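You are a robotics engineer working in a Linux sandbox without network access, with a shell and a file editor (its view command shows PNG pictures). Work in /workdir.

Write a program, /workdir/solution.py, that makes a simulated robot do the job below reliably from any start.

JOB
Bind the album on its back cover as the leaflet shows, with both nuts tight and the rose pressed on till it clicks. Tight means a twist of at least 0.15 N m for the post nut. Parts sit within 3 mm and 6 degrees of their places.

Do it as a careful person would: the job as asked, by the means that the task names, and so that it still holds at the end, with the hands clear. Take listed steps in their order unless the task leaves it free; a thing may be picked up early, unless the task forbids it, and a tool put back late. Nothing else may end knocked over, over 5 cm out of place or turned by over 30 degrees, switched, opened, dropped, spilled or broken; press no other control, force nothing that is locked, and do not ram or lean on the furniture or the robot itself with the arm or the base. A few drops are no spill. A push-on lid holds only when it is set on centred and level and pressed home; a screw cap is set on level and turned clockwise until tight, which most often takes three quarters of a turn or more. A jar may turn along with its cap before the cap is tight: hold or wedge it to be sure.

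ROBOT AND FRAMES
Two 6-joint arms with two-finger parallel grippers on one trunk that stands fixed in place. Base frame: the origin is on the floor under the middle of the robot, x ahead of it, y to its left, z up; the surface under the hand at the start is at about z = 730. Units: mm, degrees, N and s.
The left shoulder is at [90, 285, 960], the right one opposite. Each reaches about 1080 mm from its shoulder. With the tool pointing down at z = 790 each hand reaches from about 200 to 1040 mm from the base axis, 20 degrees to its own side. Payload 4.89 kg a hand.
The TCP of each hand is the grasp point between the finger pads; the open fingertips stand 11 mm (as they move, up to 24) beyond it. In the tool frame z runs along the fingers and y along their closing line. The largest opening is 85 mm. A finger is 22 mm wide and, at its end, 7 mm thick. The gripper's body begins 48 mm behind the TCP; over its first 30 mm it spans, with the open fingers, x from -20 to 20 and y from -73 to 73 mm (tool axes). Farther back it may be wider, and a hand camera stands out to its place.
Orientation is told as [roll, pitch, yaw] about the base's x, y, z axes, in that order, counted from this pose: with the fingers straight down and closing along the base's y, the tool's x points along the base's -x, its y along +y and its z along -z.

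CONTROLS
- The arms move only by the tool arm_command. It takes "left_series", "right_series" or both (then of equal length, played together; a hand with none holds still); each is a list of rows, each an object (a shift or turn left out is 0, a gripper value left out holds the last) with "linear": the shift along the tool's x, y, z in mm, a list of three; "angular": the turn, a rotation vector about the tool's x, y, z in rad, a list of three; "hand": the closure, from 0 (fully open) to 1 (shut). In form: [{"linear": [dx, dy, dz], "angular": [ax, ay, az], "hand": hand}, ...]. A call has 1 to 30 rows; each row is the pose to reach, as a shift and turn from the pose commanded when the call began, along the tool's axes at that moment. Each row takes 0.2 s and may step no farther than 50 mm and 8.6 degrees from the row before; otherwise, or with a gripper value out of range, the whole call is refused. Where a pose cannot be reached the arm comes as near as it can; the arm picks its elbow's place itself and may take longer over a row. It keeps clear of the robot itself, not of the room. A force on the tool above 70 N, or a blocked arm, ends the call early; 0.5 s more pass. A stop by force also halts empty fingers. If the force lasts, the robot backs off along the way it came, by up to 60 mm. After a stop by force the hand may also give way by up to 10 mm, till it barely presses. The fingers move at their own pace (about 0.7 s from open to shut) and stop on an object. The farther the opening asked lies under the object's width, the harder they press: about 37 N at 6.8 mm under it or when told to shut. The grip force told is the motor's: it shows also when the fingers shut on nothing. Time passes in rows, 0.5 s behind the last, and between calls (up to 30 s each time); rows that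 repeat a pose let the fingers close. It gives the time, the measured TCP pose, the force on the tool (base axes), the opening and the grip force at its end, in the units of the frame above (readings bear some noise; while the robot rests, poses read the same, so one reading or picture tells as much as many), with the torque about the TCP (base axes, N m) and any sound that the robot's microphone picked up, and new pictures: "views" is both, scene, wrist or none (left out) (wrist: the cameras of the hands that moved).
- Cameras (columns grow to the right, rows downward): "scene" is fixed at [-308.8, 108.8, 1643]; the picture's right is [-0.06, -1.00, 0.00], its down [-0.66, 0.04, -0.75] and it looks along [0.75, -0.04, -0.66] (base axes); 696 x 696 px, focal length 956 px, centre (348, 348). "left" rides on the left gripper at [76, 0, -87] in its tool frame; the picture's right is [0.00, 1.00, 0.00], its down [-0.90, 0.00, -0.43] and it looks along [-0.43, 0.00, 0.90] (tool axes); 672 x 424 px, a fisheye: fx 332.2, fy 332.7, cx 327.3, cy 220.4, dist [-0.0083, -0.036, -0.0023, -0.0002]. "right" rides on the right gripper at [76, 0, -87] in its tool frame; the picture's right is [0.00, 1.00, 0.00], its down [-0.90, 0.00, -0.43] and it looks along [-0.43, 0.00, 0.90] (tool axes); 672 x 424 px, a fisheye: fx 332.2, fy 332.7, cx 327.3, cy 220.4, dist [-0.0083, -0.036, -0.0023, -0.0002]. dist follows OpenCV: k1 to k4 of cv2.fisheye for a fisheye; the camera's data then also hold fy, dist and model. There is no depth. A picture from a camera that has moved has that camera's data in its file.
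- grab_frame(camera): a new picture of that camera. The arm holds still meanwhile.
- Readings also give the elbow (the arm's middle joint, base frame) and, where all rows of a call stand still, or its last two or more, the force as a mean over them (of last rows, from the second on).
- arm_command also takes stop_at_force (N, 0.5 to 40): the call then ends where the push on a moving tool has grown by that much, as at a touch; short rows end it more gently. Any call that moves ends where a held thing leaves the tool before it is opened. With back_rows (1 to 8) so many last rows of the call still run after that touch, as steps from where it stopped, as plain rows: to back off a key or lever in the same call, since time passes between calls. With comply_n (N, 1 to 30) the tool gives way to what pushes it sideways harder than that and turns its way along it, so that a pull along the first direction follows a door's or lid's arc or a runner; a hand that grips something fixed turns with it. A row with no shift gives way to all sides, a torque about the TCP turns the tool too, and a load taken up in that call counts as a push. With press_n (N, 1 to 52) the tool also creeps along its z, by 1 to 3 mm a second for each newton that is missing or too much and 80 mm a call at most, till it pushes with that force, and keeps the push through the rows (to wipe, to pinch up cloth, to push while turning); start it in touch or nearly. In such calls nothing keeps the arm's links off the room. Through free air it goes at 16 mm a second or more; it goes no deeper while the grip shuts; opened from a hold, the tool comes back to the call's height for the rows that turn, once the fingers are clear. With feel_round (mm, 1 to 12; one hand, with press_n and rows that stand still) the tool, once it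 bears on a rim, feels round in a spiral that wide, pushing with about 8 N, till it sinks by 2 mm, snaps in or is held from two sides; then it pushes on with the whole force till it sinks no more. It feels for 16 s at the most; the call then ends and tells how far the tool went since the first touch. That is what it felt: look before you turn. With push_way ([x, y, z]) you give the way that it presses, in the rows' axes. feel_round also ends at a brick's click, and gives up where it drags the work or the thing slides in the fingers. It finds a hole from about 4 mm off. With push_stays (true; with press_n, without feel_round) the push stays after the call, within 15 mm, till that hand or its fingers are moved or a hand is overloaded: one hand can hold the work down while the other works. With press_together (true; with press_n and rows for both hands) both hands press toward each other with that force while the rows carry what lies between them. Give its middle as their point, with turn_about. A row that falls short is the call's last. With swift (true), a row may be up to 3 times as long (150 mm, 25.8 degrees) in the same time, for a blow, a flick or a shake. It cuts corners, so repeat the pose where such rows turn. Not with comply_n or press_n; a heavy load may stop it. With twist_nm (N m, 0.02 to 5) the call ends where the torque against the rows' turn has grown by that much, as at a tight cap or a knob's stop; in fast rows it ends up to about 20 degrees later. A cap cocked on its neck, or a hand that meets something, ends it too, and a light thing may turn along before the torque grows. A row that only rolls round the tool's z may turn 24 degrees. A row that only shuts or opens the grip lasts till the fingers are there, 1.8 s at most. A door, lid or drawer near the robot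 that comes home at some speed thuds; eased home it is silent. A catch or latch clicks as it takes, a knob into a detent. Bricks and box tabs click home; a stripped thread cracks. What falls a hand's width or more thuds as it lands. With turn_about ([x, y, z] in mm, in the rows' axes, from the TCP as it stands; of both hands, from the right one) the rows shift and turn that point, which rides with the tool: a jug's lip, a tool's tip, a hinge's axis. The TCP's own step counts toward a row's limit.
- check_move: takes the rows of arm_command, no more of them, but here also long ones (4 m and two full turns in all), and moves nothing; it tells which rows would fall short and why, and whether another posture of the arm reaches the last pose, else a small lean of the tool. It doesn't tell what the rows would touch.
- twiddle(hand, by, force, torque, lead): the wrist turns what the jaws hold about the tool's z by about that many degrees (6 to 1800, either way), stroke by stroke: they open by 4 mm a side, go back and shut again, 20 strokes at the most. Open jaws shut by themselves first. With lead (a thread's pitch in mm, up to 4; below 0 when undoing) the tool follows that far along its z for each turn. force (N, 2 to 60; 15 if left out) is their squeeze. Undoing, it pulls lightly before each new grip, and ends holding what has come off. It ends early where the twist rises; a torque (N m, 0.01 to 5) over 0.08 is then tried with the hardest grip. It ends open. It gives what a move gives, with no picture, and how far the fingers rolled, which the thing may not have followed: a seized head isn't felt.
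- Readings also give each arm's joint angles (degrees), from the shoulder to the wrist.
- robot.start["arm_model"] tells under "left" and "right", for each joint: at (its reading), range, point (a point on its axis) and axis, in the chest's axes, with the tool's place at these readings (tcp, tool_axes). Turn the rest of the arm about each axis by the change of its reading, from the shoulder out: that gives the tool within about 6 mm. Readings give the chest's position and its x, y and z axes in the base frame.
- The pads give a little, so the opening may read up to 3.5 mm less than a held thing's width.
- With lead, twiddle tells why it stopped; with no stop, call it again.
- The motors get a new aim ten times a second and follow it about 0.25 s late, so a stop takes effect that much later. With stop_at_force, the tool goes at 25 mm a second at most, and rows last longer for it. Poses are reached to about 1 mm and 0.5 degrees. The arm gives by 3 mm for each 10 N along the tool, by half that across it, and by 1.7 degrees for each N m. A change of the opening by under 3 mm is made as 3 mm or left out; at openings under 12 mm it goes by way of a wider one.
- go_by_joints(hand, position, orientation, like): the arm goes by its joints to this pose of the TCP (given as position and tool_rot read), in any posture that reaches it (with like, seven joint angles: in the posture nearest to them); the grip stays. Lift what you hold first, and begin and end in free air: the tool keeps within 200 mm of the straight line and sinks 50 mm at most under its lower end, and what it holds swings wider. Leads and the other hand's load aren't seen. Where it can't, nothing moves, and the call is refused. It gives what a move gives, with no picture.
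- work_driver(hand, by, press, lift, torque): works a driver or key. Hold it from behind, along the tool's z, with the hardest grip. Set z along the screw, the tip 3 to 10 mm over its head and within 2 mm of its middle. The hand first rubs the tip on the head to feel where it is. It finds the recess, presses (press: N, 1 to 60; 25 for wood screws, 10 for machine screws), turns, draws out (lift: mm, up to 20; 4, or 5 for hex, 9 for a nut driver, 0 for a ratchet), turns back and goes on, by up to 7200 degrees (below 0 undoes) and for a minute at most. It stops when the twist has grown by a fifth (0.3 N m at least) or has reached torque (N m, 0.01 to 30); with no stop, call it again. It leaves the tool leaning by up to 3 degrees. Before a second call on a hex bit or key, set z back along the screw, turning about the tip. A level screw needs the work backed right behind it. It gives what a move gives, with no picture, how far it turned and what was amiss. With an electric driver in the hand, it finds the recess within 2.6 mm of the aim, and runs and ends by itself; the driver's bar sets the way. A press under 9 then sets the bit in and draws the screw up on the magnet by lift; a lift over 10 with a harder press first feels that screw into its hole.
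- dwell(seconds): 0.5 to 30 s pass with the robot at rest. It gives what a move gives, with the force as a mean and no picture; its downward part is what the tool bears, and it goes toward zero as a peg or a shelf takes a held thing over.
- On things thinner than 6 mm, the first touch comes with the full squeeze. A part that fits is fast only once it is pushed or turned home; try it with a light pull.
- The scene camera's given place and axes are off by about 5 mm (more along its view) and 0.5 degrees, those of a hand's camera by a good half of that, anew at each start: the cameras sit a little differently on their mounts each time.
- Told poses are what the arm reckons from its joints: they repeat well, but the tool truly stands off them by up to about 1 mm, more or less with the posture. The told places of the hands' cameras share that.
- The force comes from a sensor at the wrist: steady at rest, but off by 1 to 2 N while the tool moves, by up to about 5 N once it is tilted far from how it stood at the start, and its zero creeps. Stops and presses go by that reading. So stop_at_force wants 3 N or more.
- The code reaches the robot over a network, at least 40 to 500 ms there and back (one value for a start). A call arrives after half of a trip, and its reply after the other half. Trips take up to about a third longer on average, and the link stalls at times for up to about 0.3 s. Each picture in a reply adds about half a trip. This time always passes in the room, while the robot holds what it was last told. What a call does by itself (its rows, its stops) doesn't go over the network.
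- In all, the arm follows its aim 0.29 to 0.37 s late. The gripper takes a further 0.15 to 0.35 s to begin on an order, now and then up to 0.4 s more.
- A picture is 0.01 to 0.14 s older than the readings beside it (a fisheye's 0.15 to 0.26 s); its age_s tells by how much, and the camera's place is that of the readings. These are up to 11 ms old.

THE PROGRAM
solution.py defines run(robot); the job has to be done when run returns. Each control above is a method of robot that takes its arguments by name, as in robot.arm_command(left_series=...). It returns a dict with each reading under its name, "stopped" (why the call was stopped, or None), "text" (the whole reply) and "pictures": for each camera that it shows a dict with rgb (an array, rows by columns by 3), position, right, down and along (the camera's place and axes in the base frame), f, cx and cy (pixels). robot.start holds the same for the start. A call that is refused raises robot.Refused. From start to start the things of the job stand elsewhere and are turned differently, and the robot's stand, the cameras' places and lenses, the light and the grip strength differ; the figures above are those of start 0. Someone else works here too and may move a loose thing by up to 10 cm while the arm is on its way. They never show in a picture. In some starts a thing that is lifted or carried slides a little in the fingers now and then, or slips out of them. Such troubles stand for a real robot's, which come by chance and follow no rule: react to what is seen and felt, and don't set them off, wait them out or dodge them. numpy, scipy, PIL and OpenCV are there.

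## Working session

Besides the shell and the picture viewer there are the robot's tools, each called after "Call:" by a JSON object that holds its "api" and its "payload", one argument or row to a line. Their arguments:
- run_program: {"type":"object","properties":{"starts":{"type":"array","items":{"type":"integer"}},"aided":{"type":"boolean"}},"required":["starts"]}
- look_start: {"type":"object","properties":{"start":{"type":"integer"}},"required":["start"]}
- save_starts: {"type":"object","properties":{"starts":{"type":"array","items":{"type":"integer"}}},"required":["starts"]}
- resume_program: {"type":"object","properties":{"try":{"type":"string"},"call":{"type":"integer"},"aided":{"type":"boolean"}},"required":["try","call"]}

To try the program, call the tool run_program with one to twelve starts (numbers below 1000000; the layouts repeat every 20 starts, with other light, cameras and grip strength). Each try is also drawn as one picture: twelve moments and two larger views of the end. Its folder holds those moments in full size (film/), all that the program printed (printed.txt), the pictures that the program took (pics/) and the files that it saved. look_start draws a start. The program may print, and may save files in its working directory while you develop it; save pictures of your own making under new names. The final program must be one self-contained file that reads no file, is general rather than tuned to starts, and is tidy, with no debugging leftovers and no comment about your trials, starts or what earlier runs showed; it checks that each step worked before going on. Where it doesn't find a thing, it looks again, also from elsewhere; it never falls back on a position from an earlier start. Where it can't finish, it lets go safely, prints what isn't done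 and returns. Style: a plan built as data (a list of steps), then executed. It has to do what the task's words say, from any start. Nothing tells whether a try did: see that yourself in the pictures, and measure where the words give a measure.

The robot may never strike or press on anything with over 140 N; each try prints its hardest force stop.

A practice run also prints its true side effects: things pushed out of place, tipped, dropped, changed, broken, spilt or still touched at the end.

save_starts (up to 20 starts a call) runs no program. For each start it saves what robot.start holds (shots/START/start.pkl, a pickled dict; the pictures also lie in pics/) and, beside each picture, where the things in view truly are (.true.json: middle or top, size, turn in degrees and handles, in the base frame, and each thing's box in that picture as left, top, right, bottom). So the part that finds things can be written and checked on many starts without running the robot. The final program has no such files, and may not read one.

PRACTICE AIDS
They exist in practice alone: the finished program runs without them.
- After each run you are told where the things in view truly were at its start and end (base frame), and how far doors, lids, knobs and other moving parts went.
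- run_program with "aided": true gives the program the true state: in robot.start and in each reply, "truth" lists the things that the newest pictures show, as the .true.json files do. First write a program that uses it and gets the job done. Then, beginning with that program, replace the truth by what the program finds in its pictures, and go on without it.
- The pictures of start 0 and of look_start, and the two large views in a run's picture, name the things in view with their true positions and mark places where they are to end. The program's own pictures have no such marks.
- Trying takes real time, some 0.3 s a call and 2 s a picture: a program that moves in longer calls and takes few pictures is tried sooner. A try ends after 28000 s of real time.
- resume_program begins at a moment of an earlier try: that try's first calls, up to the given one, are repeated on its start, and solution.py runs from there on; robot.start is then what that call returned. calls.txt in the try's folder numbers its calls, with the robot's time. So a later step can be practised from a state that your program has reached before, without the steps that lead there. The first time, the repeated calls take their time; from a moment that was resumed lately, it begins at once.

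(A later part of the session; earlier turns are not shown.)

```bash
cd /workdir; grep -v follow runs/006_start0/trace.txt | cut -c1-210 | head -42; tail -2 runs/006_start0/trace.txt; echo; sed -n '17,34p;42,56p' runs/006_start4/trace.txt | cut -c1-220
```

```text
[5]   > arm_command {'stop_at_force': 5} [765.2, 6.3, 763.9] [-0.8, -0.2, 1.6] [0.03, -0.11, 0.02] 4.5 ["stopped in row 21 (right hand): the force on the tool changed by as much as was asked; the commanded pose
[6]   felt ((5, 0), -12) -1.07
[17] cal right (763.38 14.38 739.90|0.0 0.0 -44.9) (74.80 1.73 -87.33|-25.1 0.2 89.6)
[28] survey gre(591.82 334.85 738.19|0.3 0.0 79.3) yel(911.84 -225.76 737.42|0.2 0.2 -48.9) pin(1038.39 -154.20 737.66|0.0 -0.2 136.7) blu(523.01 162.56 737.96|-0.3 0.1 -47.9) fro(661.56 -78.84 738.62|-0.4 0.1 
[33]   > arm_command {'stop_at_force': 5} [766.8, 6.8, 763.5] [-0.5, -0.2, 2.1] [-0.04, 0.08, -0.01] 4.0 ["stopped in row 20 (left hand): the force on the tool changed by as much as was asked; the commanded pos
[34]   felt ((5, 0), -12) -0.48
[45] cal left (763.83 15.29 739.50|0.0 0.0 -44.8) (79.56 0.60 -86.49|-25.5 0.3 89.6)
[46] CHOOSE green page left direct (-2.00 0.00 -25.20|0.0 0.0 0.0)
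[54]   hold (-1.90 -0.17 -25.38|0.2 0.3 -0.4) s0.93 w 26.0 F [-0.2  0.6 -1. ] at (-347.67 106.20 73.22|0.4 0.4 124.1)
[56]   hold (-1.78 -0.04 -25.25|-0.2 0.3 -0.4) s0.55 w 26.0 F [ 0.4  0.2 -0.1] at (-0.03 -0.63 69.03|-0.2 -0.2 -0.2)
[62]   lined (0.07 0.16 -0.57|-0.0 -0.1 0.2)
[64]   hold (-1.83 -0.00 -25.13|-0.2 0.4 -0.3) s0.65 w 26.0 F [ 0.3  0.2 -0.1] at (-0.15 0.66 54.27|0.4 0.4 -0.2)
[65]   > arm_command {'stop_at_force': 8} [765.3, 14.1, 799.3] [-0.1, -0.2, -0.5] [0.06, -0.01, 0.01] 26.0 ["stopped in row 7 (left hand): the force on the tool changed by as much as was asked; the commanded po
[68] DONE green page (-0.17 0.34 3.25|0.0 -0.2 0.1)
[69] CHOOSE spacer left direct (0.00 0.00 -16.50|0.0 0.0 90.0)
[78] CHOOSE spacer left direct (0.00 0.00 -16.50|0.0 0.0 90.0)
[86]   hold (-0.42 -0.19 -16.88|0.6 0.1 90.1) s0.98 w 20.0 F [ 0.3 -0.3 -0.2] at (-217.92 52.85 81.82|0.4 0.3 80.4)
[88]   hold (-0.42 -0.21 -16.78|0.8 0.2 90.1) s0.89 w 20.0 F [0.  0.  0.1] at (-56.48 0.45 76.21|-0.0 0.1 179.8)
[96]   lined (-0.73 0.47 0.01|-0.0 0.1 -0.2)
[98]   hold (-0.48 -0.22 -16.78|0.9 0.2 90.0) s0.97 w 20.0 F [ 0.1 -0.3  0.3] at (-56.69 0.31 61.41|0.1 0.1 -179.7)
[102] DONE spacer (-57.42 -0.03 11.91|0.3 -0.0 -179.9)
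[104] CHOOSE yellow page right direct (-2.00 0.00 -25.20|0.0 0.0 0.0)
[112]   hold (-0.94 0.22 -25.18|-0.0 0.3 -0.1) s0.62 w 25.5 F [ 0.4 -0.6 -1. ] at (275.62 -65.30 73.22|-0.0 0.3 -4.0)
[114]   hold (-1.15 0.65 -25.16|-1.0 0.2 0.1) s0.79 w 25.5 F [ 0.3 -0.8 -0.3] at (-1.01 1.15 69.94|-0.9 -0.1 -0.1)
[122]   lined (-0.05 -0.31 -0.26|-0.2 -0.2 -0.2)
[124]   hold (-0.99 0.52 -25.07|-0.7 0.3 0.0) s0.48 w 25.5 F [ 0.  -0.5  0.4] at (-0.29 -0.35 53.85|0.5 0.3 0.3)
[128] DONE yellow page (-0.06 0.66 14.44|0.2 -0.2 -0.2)
[129] CHOOSE spacer right direct (0.00 0.00 -16.50|0.0 0.0 90.0)
[137]   hold (0.09 0.20 -16.98|0.6 0.3 90.1) s0.99 w 20.0 F [ 0.4 -0.4  0.2] at (-150.50 -89.02 81.62|0.5 0.1 177.1)
[139]   hold (-0.00 0.19 -16.71|0.9 0.2 90.1) s0.80 w 20.0 F [ 0.5 -0.1  0.7] at (-56.34 -0.41 76.29|0.4 -0.3 179.9)
[147]   lined (-0.45 0.41 -0.41|-0.3 -0.3 -0.1)
[149]   hold (-0.38 0.19 -18.86|0.8 0.1 90.1) s0.86 w 20.0 F [ 0.1 -0.1  0.3] at (-56.71 0.11 59.13|0.0 -0.0 -179.6)
[153] DONE spacer (-56.96 -0.23 23.24|0.4 -0.1 179.8)
[154] CHOOSE pink page right relay (3.72 2.00 -29.96|32.0 0.0 -90.0)
[163]   hold (4.00 3.10 -30.06|31.5 -1.4 -90.3) s0.99 w 25.2 F [-1.2 -1.9  1.7] at (316.31 74.32 73.08|-0.4 -1.2 -178.0)
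[171] CHOOSE pink page right relay (0.00 -2.00 -25.20|0.0 0.0 90.0)
[180]   hold (0.00 -2.63 -25.87|0.2 -1.4 89.7) s0.97 w 25.2 F [ 0.3 -0.3 -1. ] at (239.13 -23.67 72.82|0.3 -1.5 -178.6)
[186] CHOOSE pink page right direct (-2.00 0.00 -25.20|0.0 0.0 0.0)
[194]   hold (-1.56 0.67 -25.85|-0.1 0.3 0.1) s0.65 w 23.2 F [-0.4 -0.7 -1. ] at (238.07 -26.70 72.54|-0.2 0.2 -178.9)
[197]   hold (-1.64 0.86 -25.76|-0.5 0.3 0.2) s0.82 w 23.2 F [ 0.3 -0.3 -0.2] at (-0.13 0.94 68.94|-0.4 0.1 -0.0)
[199]   lined (-0.16 -0.23 0.25|0.3 0.0 0.1)
[201]   hold (-1.57 0.67 -25.72|-0.0 0.2 0.2) s0.62 w 23.2 F [ 0.6 -0.2 -0.5] at (0.36 -0.02 53.98|0.6 -0.3 -0.2)
[309] DONE front cover (0.10 0.93 48.26|0.2 -0.0 0.1)
[309] cpu 13.344380953

[56]   hold (0.18 0.03 -17.51|-0.3 0.6 -90.0) s0.99 w 20.0 F [-0.6  0.  -0.8] at (-149.19 48.91 80.88|-0.5 0.4 3.8)
[58]   hold (0.16 -0.02 -17.31|-0.6 -0.4 -90.0) s0.83 w 20.0 F [-0.6  0.6  0. ] at (-56.73 0.27 76.59|-0.2 -0.6 0.1)
[62]   lined (0.15 0.09 0.30|0.2 -0.2 0.1)
[64]   hold (0.25 0.00 -17.62|-0.3 -0.1 -90.1) s0.88 w 20.0 F [-0.6  0.1  0.4] at (-56.86 0.40 59.88|0.2 0.4 -0.3)
[68] DONE spacer (-56.31 -0.26 11.58|-0.3 -0.1 0.2)
[69] CHOOSE yellow page right direct (-2.00 0.00 -25.20|0.0 0.0 0.0)
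[71]   follow True (355.51 -844.05 738.50|0.0 0.0 9.3) s0.86
[73]   follow True (355.65 -843.96 738.42|0.0 0.0 9.3) s0.88
[77]   hold (-1.75 0.03 -25.38|0.3 0.1 0.0) s0.90 w 25.6 F [ 0.2  0.2 -1.2] at (314.07 -93.55 73.42|0.3 0.2 99.6)
[79]   hold (-1.83 0.31 -25.44|-0.6 0.0 0.2) s0.77 w 25.6 F [-0.3 -0.5 -0.1] at (0.55 0.60 70.25|-0.7 -0.2 -0.0)
[81]   lined (0.12 0.20 -0.03|-0.0 0.1 0.1)
[83]   hold (-1.78 0.33 -25.17|-0.7 0.2 0.1) s0.75 w 25.6 F [-0.2 -0.3  0.1] at (-0.33 -0.28 54.44|-0.1 0.3 0.0)
[84]   > arm_command {'stop_at_force': 8} [449.3, -531.0, 803.1] [-0.3, 0.1, -0.3] [0.0, -0.02, 0.0] 25.6 ["stopped in row 6 (right hand): the force on the tool changed by as much as was asked; the commanded pose now lie
[85]   > arm_command {'stop_at_force': 5} [449.5, -531.2, 781.3] [0.3, 0.6, 1.7] [-0.13, 0.09, 0.01] 25.6 ["stopped in row 13 (right hand): the force on the tool changed by as much as was asked; the commanded pose now li
[85] PRINT Trouble: the yellow page sticks on the posts
[93] CHOOSE yellow page right direct (-2.00 0.00 -25.20|0.0 0.0 0.0)
[95]   follow True (349.52 -829.77 738.22|0.0 0.0 8.8) s0.78
[97]   follow True (349.70 -829.69 738.10|0.0 0.0 8.8) s0.87
[118]   follow True (319.21 -683.03 745.42|0.0 0.0 70.2) s1.00
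[120]   follow True (319.30 -682.87 745.63|0.0 0.0 70.2) s1.00
[124]   hold (0.35 0.02 -17.37|0.5 0.5 90.0) s1.00 w 20.0 F [ 0.2 -0.2 -0.6] at (153.58 -129.92 81.33|0.4 0.1 160.2)
[126]   hold (0.31 0.01 -17.19|0.8 0.3 90.0) s0.80 w 20.0 F [-0.2 -0.9  1.4] at (-58.09 -0.24 75.51|0.3 -0.3 180.0)
[128]   lined (0.27 -0.15 0.61|-0.0 0.1 -0.0)
[130]   hold (0.43 0.01 -17.54|0.5 0.3 89.9) s0.73 w 20.0 F [0.  0.1 1. ] at (-56.98 0.20 60.47|-0.4 0.1 179.9)
[134] DONE spacer (-56.94 -0.65 22.36|0.4 -0.1 -179.8)
[135] CHOOSE pink page right direct (-2.00 0.00 -25.20|0.0 0.0 0.0)
[137]   follow True (518.14 -834.64 738.22|0.0 0.0 -88.3) s0.98
[143]   follow False (518.14 -834.64 738.22|0.0 0.0 -88.3) s0.99
[144] CHOOSE pink page right direct (-2.00 0.00 -25.20|0.0 0.0 0.0)
[146]   follow True (518.55 -834.68 738.20|0.0 0.0 -88.3) s0.98
[152]   follow False (518.55 -834.68 738.20|0.0 0.0 -88.3) s0.99
[153] CHOOSE pink page right direct (-2.00 0.00 -25.20|0.0 0.0 0.0)
[155]   follow True (518.45 -835.01 738.45|0.0 0.0 -88.2) s0.96
```

```bash
cd /workdir && ls && wc -l src/* dev/* 2>/dev/null; cat build.sh; cat src/a_head.py src/b_kit.py
```

```text
build.sh
cam0.py
core.py
dev
pics
runs
shots
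solution.py
src
start0
tl.py
v
      69 src/a_head.py
      98 src/b_kit.py
     221 src/c_vision.py
     126 src/d_arm.py
     419 src/e_job.py
      27 dev/base0.py
      27 dev/e1.py
      38 dev/e2.py
      24 dev/e3.py
      40 dev/e4.py
   37387 dev/rose.pkl
      29 dev/t1.py
      30 dev/t2.py
      57 dev/t3.py
      60 dev/trace.py
      64 dev/v0.py
   38716 total
#!/bin/sh
cd /workdir; cat src/a_head.py src/b_kit.py src/c_vision.py src/d_arm.py src/e_job.py > core.py; cat core.py "$@" > solution.py; python3 -c "import solution"
"""Binds the post-bound album: stacks the sheets and spacers on the back cover's
posts, screws both nuts tight and presses the rose onto the front cover.

Units are mm, degrees and N. A pose is a 4 x 4 matrix in the base frame. A part's
own frame lies in the middle of its top face, with x away from the album's spine.
"""
from collections import namedtuple
from dataclasses import dataclass
from itertools import product

import cv2
import numpy as np
from numpy.linalg import inv, norm
from scipy import fft, ndimage
from scipy.spatial.transform import Rotation


class Trouble(Exception):
    """A step did not go as it should."""


# ---------------------------------------------------------------- geometry

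UP = np.array([0.0, 0.0, 1.0])


def frame(at=(0, 0, 0), turn=(0, 0, 0)):
    """The pose with this origin and this rotation vector."""
    pose = np.eye(4)
    pose[:3, :3] = cv2.Rodrigues(np.radians(np.array(turn, float)))[0]
    pose[:3, 3] = at
    return pose


def level(at, yaw):
    return frame(at, (0, 0, yaw))


def apply(pose, points):
    return np.asarray(points, float) @ pose[:3, :3].T + pose[:3, 3]


def raised(pose, height):
    return frame(height * UP) @ pose


def unit(vectors):
    return vectors / norm(vectors, axis=-1, keepdims=True)


def yaw_of(pose):
    return np.degrees(np.arctan2(pose[1, 0] - pose[0, 1], pose[0, 0] + pose[1, 1]))


def tilt_of(pose):
    return np.degrees(np.arccos(np.clip(pose[2, 2], -1, 1)))


def turn_of(pose):
    return Rotation.from_matrix(pose[:3, :3]).as_rotvec(degrees=True)


def apart(a, b):
    """Horizontal distance between two poses."""
    return norm(a[:2, 3] - b[:2, 3])


FINGERS_DOWN = frame(turn=(0, 180, 0))


# ---------------------------------------------------------------- the kit

MAT_TOP = 736.0
MAT = (np.array([0.0, -30.0]), np.array([360.0, 160.0]))    # middle, half size (album's frame)
POSTS = np.array([[-57.0, 31.0, 0.0], [-57.0, -31.0, 0.0]])
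POST_HEIGHT = 60.0
STUD = np.array([46.0, 26.0, 0.0])

# Mixes of red, green and blue that fall where an edge is crossed outward.
WARM = (1.0, 0.0, -0.4)
LIGHT = (0.45, 0.45, 0.45)

Outline = namedtuple("Outline", "points normals mixes groups")


def outline(*edges):
    rows = [row + (group,) for group, edge in enumerate(edges) for row in edge]
    return Outline(*(np.array(column) for column in zip(*rows)))


def line(start, end, mix, step=3):
    """Samples of a straight edge whose outside lies to the right."""
    start, run = np.array(start + (0,), float), np.subtract(end + (0,), start + (0,))
    count = int(norm(run) / step)
    return [(start + run * (k + 0.5) / count, np.cross(unit(run), UP), mix) for k in range(count)]


def arc(middle, radius, mix, angles=range(0, 360, 18)):
    """Samples of a round edge; a negative radius makes it a hole."""
    ways = [level((0, 0, 0), angle)[:3, 0] for angle in angles]
    return [(middle + radius * way, way, mix) for way in ways]


def sheet_outline(tint, photo):
    edges = [line((-38, -48), (64, -48), tint), line((68, -44), (68, 44), tint),
             line((64, 48), (-38, 48), tint), line((-40, -46), (-40, 46), LIGHT),
             line((-42, 48), (-64, 48), WARM) + line((-68, 44), (-68, -44), WARM)
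             + line((-64, -48), (-42, -48), WARM)]
    edges += [arc(post, -3.5, WARM) for post in POSTS]
    if photo:
        edges.append(line((18, -35), (60, -35), LIGHT) + line((62, -33), (62, 33), LIGHT)
                     + line((60, 35), (18, 35), LIGHT))
    return outline(*edges)


BROWN = (1.0, 0.0, -1.0)
BACK_COVER = outline(line((-38, -48), (48, -48), BROWN), line((68, -28), (68, 28), BROWN),
                     line((48, 48), (-38, 48), BROWN), line((-68, 28), (-68, -28), WARM),
                     line((-40, -46), (-40, 46), LIGHT))
HOLDERS = outline(line((-76.4, -32), (-76.4, -55), WARM) + line((-75, -56.4), (-52, -56.4), WARM),
                  line((52, -56.4), (75, -56.4), WARM) + line((76.4, -55), (76.4, -32), WARM),
                  line((76.4, 32), (76.4, 55), WARM) + line((75, 56.4), (52, 56.4), WARM),
                  line((-52, 56.4), (-75, 56.4), WARM) + line((-76.4, 55), (-76.4, 32), WARM))
SPACER = outline(line((10, -45), (10, 45), WARM), line((8, 48), (-8, 48), WARM, 2),
                 line((-10, 45), (-10, -45), WARM), line((-8, -48), (8, -48), WARM, 2),
                 arc((0, 31, 0), -3.5, WARM), arc((0, -31, 0), -3.5, WARM))
NUT = outline(arc((0, 0, 0), 10.7, WARM, range(0, 360, 10)), arc((0, 0, 0), -3.1, WARM))
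PETALS = ((-5.4, 11.8, 6.5, 112), (6.0, 12.9, 4.7, 62), (10.8, 5.2, 6.4, 18), (9.6, -7.7, 6.0, -38),
          (-0.8, -12.2, 5.0, -93), (-8.2, -7.2, 6.7, -138), (-13.7, 1.7, 5.7, 175))
ROSE = outline(sum((arc((x, y, 0), radius, WARM, range(way - 60, way + 61, 15))
                    for x, y, radius, way in PETALS), []))


@dataclass(frozen=True, eq=False)
class Kind:
    """What is known about one kind of part."""
    name: str
    outline: Outline
    half: tuple         # half of its length and width
    depth: float        # from its frame down to its underside
    height: float       # from its underside to its highest point
    grip: tuple         # where the fingertips go
    widths: dict        # the grip's width for each turn of the hand about that point
    fitting: tuple      # the turns in which it can be put on the album
    repeat: int = 360   # the turn after which it looks the same
    hue: float = None   # of a sheet's paper, against its spine
    sure: float = 0.75  # the support from which a sighting of it is believed


def page(name, tint, hue, widths):
    return Kind(name, sheet_outline(tint, True), (68, 48), 2, 11, (2, 0, 1.2), widths,
                (0, 15, -15), hue=hue)


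ANY_TURN = tuple(range(-165, 181, 15))
KINDS = {kind.name: kind for kind in (
    page("green page", (-0.5, 1.0, -0.5), 122, dict.fromkeys(range(-150, 181, 30), 26)),
    page("yellow page", (0.5, 0.5, -0.8), 60, dict.fromkeys(ANY_TURN, 26)),
    page("pink page", (1.0, -0.6, 0.0), 295, {0: 24, 180: 24, 90: 26, -90: 26}),
    page("blue page", (-0.7, 0.0, 1.0), 216, dict.fromkeys(ANY_TURN, 24)),
    Kind("front cover", sheet_outline((1.0, -0.6, -0.5), False), (68, 48), 3, 12, (6, -8, 1.2),
         {0: 20, 180: 20, 90: 44, -90: 44}, (0,), hue=343),
    Kind("spacer", SPACER, (10, 48), 9, 9, (0, 0, -7.5), {90: 20, -90: 20}, (90, -90), 180),
    Kind("nut", NUT, (11, 11), 12, 12, (0, 0, -9.5), dict.fromkeys(ANY_TURN, 22), ANY_TURN, 1),
    Kind("rose", ROSE, (18, 18), 11, 18, (0, 0, -9), dict.fromkeys(ANY_TURN, 32), ANY_TURN, sure=0.6),
)}
```

```bash
cd /workdir && cat src/c_vision.py
```

```text
# ---------------------------------------------------------------- seeing

def told_pose(picture):
    axes = np.column_stack([picture["right"], picture["down"], picture["along"]])
    return frame(picture["position"], Rotation.from_matrix(axes).as_rotvec(degrees=True))


def finger_hulls(width):
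    """Corner points, in the tool's frame, of convex bodies that enclose the fingers."""
    pad = width / 2
    tip = np.sqrt(57.2 ** 2 - (pad - 6) ** 2) - 33
    bodies = [[(12, pad - 0.5, pad + 9, tip + 1), (14, pad - 0.5, pad + 19, tip - 40)],
              [(20, pad - 2, pad + 32, tip - 36), (20, min(pad, 10), 73, -70)]]
    return [np.array([(x, side * y, z) for half, inner, outer, z in body
                      for x in (-half, half) for y in (inner, outer)])
            for body in bodies for side in (-1, 1)]


class View:
    """A picture, the pose of its camera and a mask of where it shows the room."""

    def __init__(self, picture, tool=None, mount=None, width=None):
        self.picture, self.tool = picture, tool
        self.rgb = picture["rgb"].astype(np.float32)
        self.pose = told_pose(picture) if tool is None else tool @ mount
        self.clear = np.zeros(self.rgb.shape[:2], np.uint8)
        self.clear[3:-3, 3:-3] = 1
        if tool is not None:
            rows, columns = np.indices(self.clear.shape)
            self.clear[np.hypot(columns - picture["cx"], rows - picture["cy"]) > 0.96 * picture["f"]] = 0
            for hull in finger_hulls(width):
                corners = self.project(apply(tool, hull)).round().astype(np.int32)
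                cv2.fillConvexPoly(self.clear, cv2.convexHull(corners), 0)

    def project(self, points, pose=None):
        pose, lens = self.pose if pose is None else pose, self.picture
        local = (points - pose[:3, 3]) @ pose[:3, :3]
        if lens.get("model") == "fisheye":
            radius = np.maximum(norm(local[..., :2], axis=-1), 1e-9)
            angle = np.arctan2(radius, local[..., 2])
            scale = angle * np.polyval([*lens["dist"][::-1], 1], np.minimum(angle, 1.2) ** 2) / radius
        else:
            scale = 1 / np.maximum(local[..., 2], 1)
        focal = lens["f"], lens.get("fy", lens["f"])
        return local[..., :2] * scale[..., None] * focal + (lens["cx"], lens["cy"])

    def colours(self, pixels):
        return cv2.remap(self.rgb, pixels.astype(np.float32), None, cv2.INTER_CUBIC)

    def shows(self, pixels):
        spot = np.clip(pixels.round(), 0, np.array(self.clear.shape[::-1]) - 1).astype(int)
        return self.clear[spot[..., 1], spot[..., 0]] > 0


def slopes(views, plane, half, cell):
    """The colour gradient, as x + iy, on a grid in a plane; steep views count the most."""
    steps = [np.arange(-int(h / cell), int(h / cell) + 1) * cell for h in half]
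    x, y = np.meshgrid(*steps)
    points = apply(plane, np.dstack([x, y, 0 * x]))
    total, weights = 0, 1e-9
    for view in views:
        pixels = view.project(points)
        image = cv2.GaussianBlur(view.colours(pixels), (0, 0), 0.7)
        steepness = np.maximum(unit(view.pose[:3, 3] - points) @ plane[:3, 2], 0)
        weight = (ndimage.binary_erosion(view.shows(pixels), iterations=2) * steepness ** 12)[..., None]
        total = total + weight * (np.gradient(image, axis=1) + 1j * np.gradient(image, axis=0))
        weights = weights + weight
    return total / weights


def search(shape, views, plane, reach, turns, count):
    """The poses in a plane, within reach of its origin, where an outline matches best."""
    size = norm(shape.points[:, :2], axis=1).max()
    cell = 1 + size / 45
    gradient = slopes(views, plane, np.add(reach, size + 3 * cell), cell)
    rows, columns = gradient.shape[:2]
    padded = fft.next_fast_len(rows), fft.next_fast_len(columns)
    mixes, mix_of = np.unique(shape.mixes, axis=0, return_inverse=True)
    fields = np.moveaxis(gradient @ mixes.T, 2, 0)
    spectra = fft.fft2((-fields / (abs(fields) + 6)).astype(np.complex64), padded)
    best, best_turn = np.zeros((rows, columns)), np.zeros((rows, columns))
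    for turn in np.arange(*turns, np.degrees(2 * cell / size)):
        turned = level((0, 0, 0), turn)
        spots = (apply(turned, shape.points) / cell).round().astype(int)
        stencil = np.zeros(spectra.shape, np.complex64)
        np.add.at(stencil, (mix_of.ravel(), spots[:, 1], spots[:, 0]),
                  apply(turned, shape.normals) @ (1, 1j, 0))
        score = fft.ifft2((spectra * fft.fft2(stencil).conj()).sum(0)).real[:rows, :columns]
        best_turn[score > best] = turn
        best = np.maximum(best, score)
    y, x = (np.indices(best.shape) - np.array([rows // 2, columns // 2])[:, None, None]) * cell
    best[(abs(x) > reach[0]) | (abs(y) > reach[1])] = 0
    peaks = (best == ndimage.maximum_filter(best, 7)) & (best > 0.12 * len(shape.points))
    ranked = sorted(zip(-best[peaks], x[peaks], y[peaks], best_turn[peaks]))
    return [plane @ level((px, py, 0), turn) for _, px, py, turn in ranked[:count]]


Edges = namedtuple("Edges", "pixels normals weights brighter shown")


def find_edges(shape, view, pose, reach):
    """Looks across each sample of an outline for its edge, up to reach pixels away."""
    pixels = view.project(apply(pose, shape.points))
    along = unit(view.project(apply(pose, shape.points + 0.1 * np.cross(UP, shape.normals))) - pixels)
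    outward = view.project(apply(pose, shape.points + 0.1 * shape.normals)) - pixels
    normals = unit(outward - along * (outward * along).sum(1, keepdims=True))
    offsets = np.arange(-reach - 1.5, reach + 1.6, 0.5)
    across = pixels[:, None] + normals[:, None] * offsets[:, None]
    colours = sum(view.colours(across + side * along[:, None]) for side in (-1, 0, 1)) / 3
    drops = (colours[:, :-4] + colours[:, 1:-3] - colours[:, 3:-1] - colours[:, 4:]) / 3
    fall = (drops * shape.mixes[:, None]).sum(2)
    before, here, after = fall[:, :-2], fall[:, 1:-1], fall[:, 2:]
    offsets = offsets[3:-3]
    strength = here * (here >= before) * (here > after) * view.shows(across[:, 3:-3])
    best = np.arange(len(pixels)), np.argmax(strength * np.exp(-0.5 * (offsets / reach) ** 2), 1)
    bend = np.minimum((before - 2 * here + after)[best], -1e-6)
    offset = offsets[best[1]] + np.clip(0.25 * (before - after)[best] / bend, -0.5, 0.5)
    shown = view.shows(pixels)
    return Edges(pixels + normals * offset[:, None], normals,
                 shown * np.clip((strength[best] - 3) / 10, 0, 1),
                 np.tanh(drops[:, 1:-1][best].mean(1) / 20), shown)


def misfit(edges, pixels, glare):
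    """How far, in pixels, the edges lie from the outline; glare widens what is bright."""
    return ((pixels - edges.pixels) * edges.normals).sum(1) + glare * edges.brighter


def adjust(residuals, values, slack, weights, tolerance):
    """Robust least squares; slack is the spread expected of each value."""
    for _ in range(4):
        errors = residuals(values)
        slope = np.array([(residuals(values + step) - errors) * 1e3
                          for step in 1e-3 * np.eye(len(values))])
        trusted = slope * 5 * weights / (1 + (errors / tolerance) ** 2) ** 2
        values = values - np.linalg.solve(trusted @ slope.T + np.diag(slack ** -2.0),
                                          trusted @ errors + values / slack ** 2)
    return values


Sighting = namedtuple("Sighting", "pose support")


def support_of(shape, edges, errors):
    """The share of an outline that the pictures bear out; a missing side counts heavily."""
    shown = np.array([e.shown for e in edges])
    borne = (np.array([e.weights for e in edges]) > 0.1) & (abs(errors).reshape(shown.shape) < 1.1)
    if shown.any(0).mean() < 0.4:
        return 0.0
    seen, hits = (np.bincount(shape.groups, mask.sum(0)) for mask in (shown, borne))
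    return min(hits.sum() / seen.sum(), 0.45 + min(hits[seen > 15] / seen[seen > 15], default=1))


def fit(shape, views, guess, lift, lean, reaches=(8, 4, 2, 2)):
    """Fits an outline's pose to the pictures; its height and tilt may be off by lift and lean."""
    values = np.zeros(7)
    for reach in reaches:
        edges = [find_edges(shape, view, guess @ frame(values[:3], values[3:6]), reach)
                 for view in views]

        def residuals(v):
            points = apply(guess @ frame(v[:3], v[3:6]), shape.points)
            return np.concatenate([misfit(e, view.project(points), v[6])
                                   for e, view in zip(edges, views)])

        weights = np.concatenate([e.weights for e in edges]) * (2 / reach) ** 2
        values = adjust(residuals, values, np.array([9, 9, lift, lean, lean, 5, 0.1]), weights, reach / 2)
    return Sighting(guess @ frame(values[:3], values[3:6]), support_of(shape, edges, residuals(values)))


def hue_off(hue, views, pose):
    """By how many degrees the hue of a sheet at this pose differs from the given one."""
    view = min(views, key=lambda v: norm(v.project(pose[:3, 3]) - (v.picture["cx"], v.picture["cy"])))
    paper = [(x, y, 0) for x in range(-34, 14, 4) for y in (-42, -36, -30, 30, 36, 42)]
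    spine = [(x, y, 0) for x in (-62, -52) for y in range(-20, 21, 5)]
    paper, spine = (np.median(view.colours(view.project(apply(pose, [spots])))[0], 0)
                    for spots in (paper, spine))
    seen = cv2.cvtColor((paper / np.maximum(spine, 1))[None, None], cv2.COLOR_RGB2HSV)[0, 0, 0]
    return abs((seen - hue + 180) % 360 - 180)


def recognise(kind, views, plane, reach, count, turns=None):
    """Sightings of a kind of part in or near a plane, the surest first."""
    found = []
    for guess in search(kind.outline, views, plane, reach, turns or (0, kind.repeat), count):
        points = apply(guess, kind.outline.points)
        near = sorted((v for v in views if v.shows(v.project(points)).mean() > 0.4),
                      key=lambda v: apart(v.pose, guess))[:2]
        if not near:
            continue
        rolls = (0, 20, -20) if kind.outline is SPACER else (0,)
        lean = 10 if max(kind.half) > 20 else 1
        best = max((fit(kind.outline, near, guess @ frame(turn=(0, roll, 0)), 3, lean, (5, 3, 2, 2))
                    for roll in rolls), key=lambda sighting: sighting.support)
        if best.support > kind.sure and (kind.hue is None or hue_off(kind.hue, near, best.pose) < 24):
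            found.append(best)
    return sorted(found, key=lambda sighting: -sighting.support)


def calibrate(views, mount, album):
    """Fits a hand camera's mount and the back cover's pose to views from several sides."""
    values = np.zeros(10)
    slack = np.array([3, 3, 3, 1, 1, 1, 10, 10, 5, 0.3])
    for reach in (12, 6, 3, 2):
        for view in views:
            view.pose = view.tool @ mount @ frame(values[:3], values[3:6])
        edges = [find_edges(BACK_COVER, view, album @ level((*values[6:8], 0), values[8]), reach)
                 for view in views]

        def residuals(v):
            points = apply(album @ level((*v[6:8], 0), v[8]), BACK_COVER.points)
            camera = mount @ frame(v[:3], v[3:6])
            return np.concatenate([misfit(e, view.project(points, view.tool @ camera), v[9])
                                   for e, view in zip(edges, views)])

        values = adjust(residuals, values, slack, np.concatenate([e.weights for e in edges]), reach / 2)
    if support_of(BACK_COVER, edges, residuals(values)) < 0.75:
        raise Trouble("the views of the back cover do not agree")
    return mount @ frame(values[:3], values[3:6]), album @ level((*values[6:8], 0), values[8])
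```

```bash
cd /workdir && cat src/d_arm.py
```

```text
# ---------------------------------------------------------------- the arms

OPENING = 85.0      # of the fully open gripper
TIP = 24.0          # how far the nearly shut fingertips stand beyond the TCP
NEAREST = 330.0     # from an arm's base axis, where the hand stays well clear of the robot
ROWS = 22           # a call's rows; together they turn less than half a turn


class Arm:
    """One arm: its reach, its moves and its hand camera."""

    def __init__(self, robot, side):
        self.robot, self.side, self.reply = robot, side, robot.start
        model = robot.start["arm_model"][side]
        point, axis = np.array(model["point"]), np.array(model["axis"])
        self.base = point[0] + robot.start["chest position"]
        self.offset = (point[5] - point[0]) @ axis[1]
        self.span = sum(norm(np.cross(point[b] - point[a], axis[1])) for a, b in ((1, 3), (3, 4)))
        self.knuckle = abs((point[6] - point[5]) @ axis[5])
        self.neck = abs((model["tcp"] - point[5]) @ axis[6])
        self.mount = inv(self.pose) @ told_pose(robot.start["pictures"][side])
        self.album = None   # the back cover's pose as this arm measures it

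    def reading(self, name):
        return np.array(self.reply[f"{self.side}_{name}"], float)

    @property
    def pose(self):
        turn = Rotation.from_euler("xyz", self.reading("tool_rot"), degrees=True)
        return frame(self.reading("position"), turn.as_rotvec(degrees=True)) @ FINGERS_DOWN

    def wrist(self, position, along):
        """How far the arm is stretched, and the tool's pose with the last joint at zero."""
        centre = position - self.neck * along - self.base
        heading = np.arctan2(centre[1], centre[0])
        heading -= np.arcsin(np.clip(self.offset / norm(centre[:2]), -1, 1))
        across = np.array([-np.sin(heading), np.cos(heading), 0])
        outward = unit(np.cross(along, across))
        pose = frame(position)
        pose[:3, :3] = np.column_stack([-outward, np.cross(outward, along), along])
        return norm(centre - self.offset * across - self.knuckle * outward), pose

    def posture(self, pose):
        """The reach to spare and the last joint's angle with the tool at this pose."""
        stretch, untwisted = self.wrist(pose[:3, 3], pose[:3, 2])
        return self.span - stretch, yaw_of(inv(untwisted) @ pose)

    def reaches(self, pose, spare=10):
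        reach, twist = self.posture(pose)
        return reach > spare and abs(twist) < 174 - spare / 2

    def radius(self, pose):
        return norm(pose[:2, 3] - self.base[:2])

    def within_reach(self, pose):
        """The pose, shifted toward or away from the arm's base until it is easy to reach."""
        outward = np.append(unit(pose[:2, 3] - self.base[:2]), 0)
        pose = frame(outward * max(0, NEAREST - self.radius(pose))) @ pose
        while self.posture(pose)[0] < 20:
            pose = frame(-5 * outward) @ pose
        return pose

    def way(self, start, goal, pace):
        """Poses from start to goal that skirt the arm's base and keep the wrist in range."""
        twists = self.posture(start)[1], self.posture(goal)[1]
        nearest = min(NEAREST, self.radius(start), self.radius(goal))

        def between(share):
            mix = (1 - share) * start + share * goal
            out = mix[:2, 3] - self.base[:2]
            mix[:2, 3] += unit(out) * max(0, nearest - norm(out))
            twist = (1 - share) * twists[0] + share * twists[1]
            return self.wrist(mix[:3, 3], unit(mix[:3, 2]))[1] @ frame(turn=(0, 0, twist))

        count = 1
        while True:
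            poses = [between(k / count) for k in range(count + 1)]
            steps = [inv(a) @ b for a, b in zip(poses, poses[1:])]
            excess = max(max(norm(s[:3, 3]) / pace, norm(turn_of(s)) / 7.5) for s in steps)
            if excess <= 1:
                return poses[1:]
            count = int(count * excess) + 1

    def series(self, poses, **extra):
        steps = [inv(self.pose) @ pose for pose in poses]
        rows = [{"linear": s[:3, 3].tolist(), "angular": np.radians(turn_of(s)).tolist(), **extra}
                for s in steps]
        return {f"{self.side}_series": rows}

    def route(self, goals, pace):
        legs = zip((self.pose,) + goals, goals)
        return [pose for start, goal in legs for pose in self.way(start, goal, pace)]

    def can_go(self, *goals):
        """Whether the robot itself finds the way through these poses free."""
        poses = self.route(goals, 45)
        poses = poses[::-(1 + len(poses) // 30)][::-1]
        return "fall short" not in self.robot.check_move(**self.series(poses))["text"]

    def move(self, *goals, pace=45, width=None, **options):
        """Moves through the poses, by pace mm a row; tells why it was stopped, if it was."""
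        poses = self.route(goals, pace)
        extra = {} if width is None else {"hand": 1 - width / OPENING}
        for first in range(0, len(poses), ROWS):
            series = self.series(poses[first:first + ROWS], **extra)
            self.reply = self.robot.arm_command(**series, **options)
            if self.reply["stopped"]:
                break
        return self.reply["stopped"]

    def go(self, *goals, **options):
        """A move that has to arrive."""
        stopped = self.move(*goals, **options)
        if stopped or norm(self.pose[:3, 3] - goals[-1][:3, 3]) > 5:
            raise Trouble(stopped or f"the {self.side} hand fell short")

    def stay(self, rows=1, width=None, **options):
        extra = {} if width is None else {"hand": 1 - width / OPENING}
        series = {f"{self.side}_series": [{"linear": [0, 0, 0], **extra}] * rows}
        self.reply = self.robot.arm_command(**series, **options)

    def look(self):
        picture = self.robot.grab_frame(camera=self.side)["pictures"][self.side]
        return View(picture, self.pose, self.mount, self.reading("width"))
```

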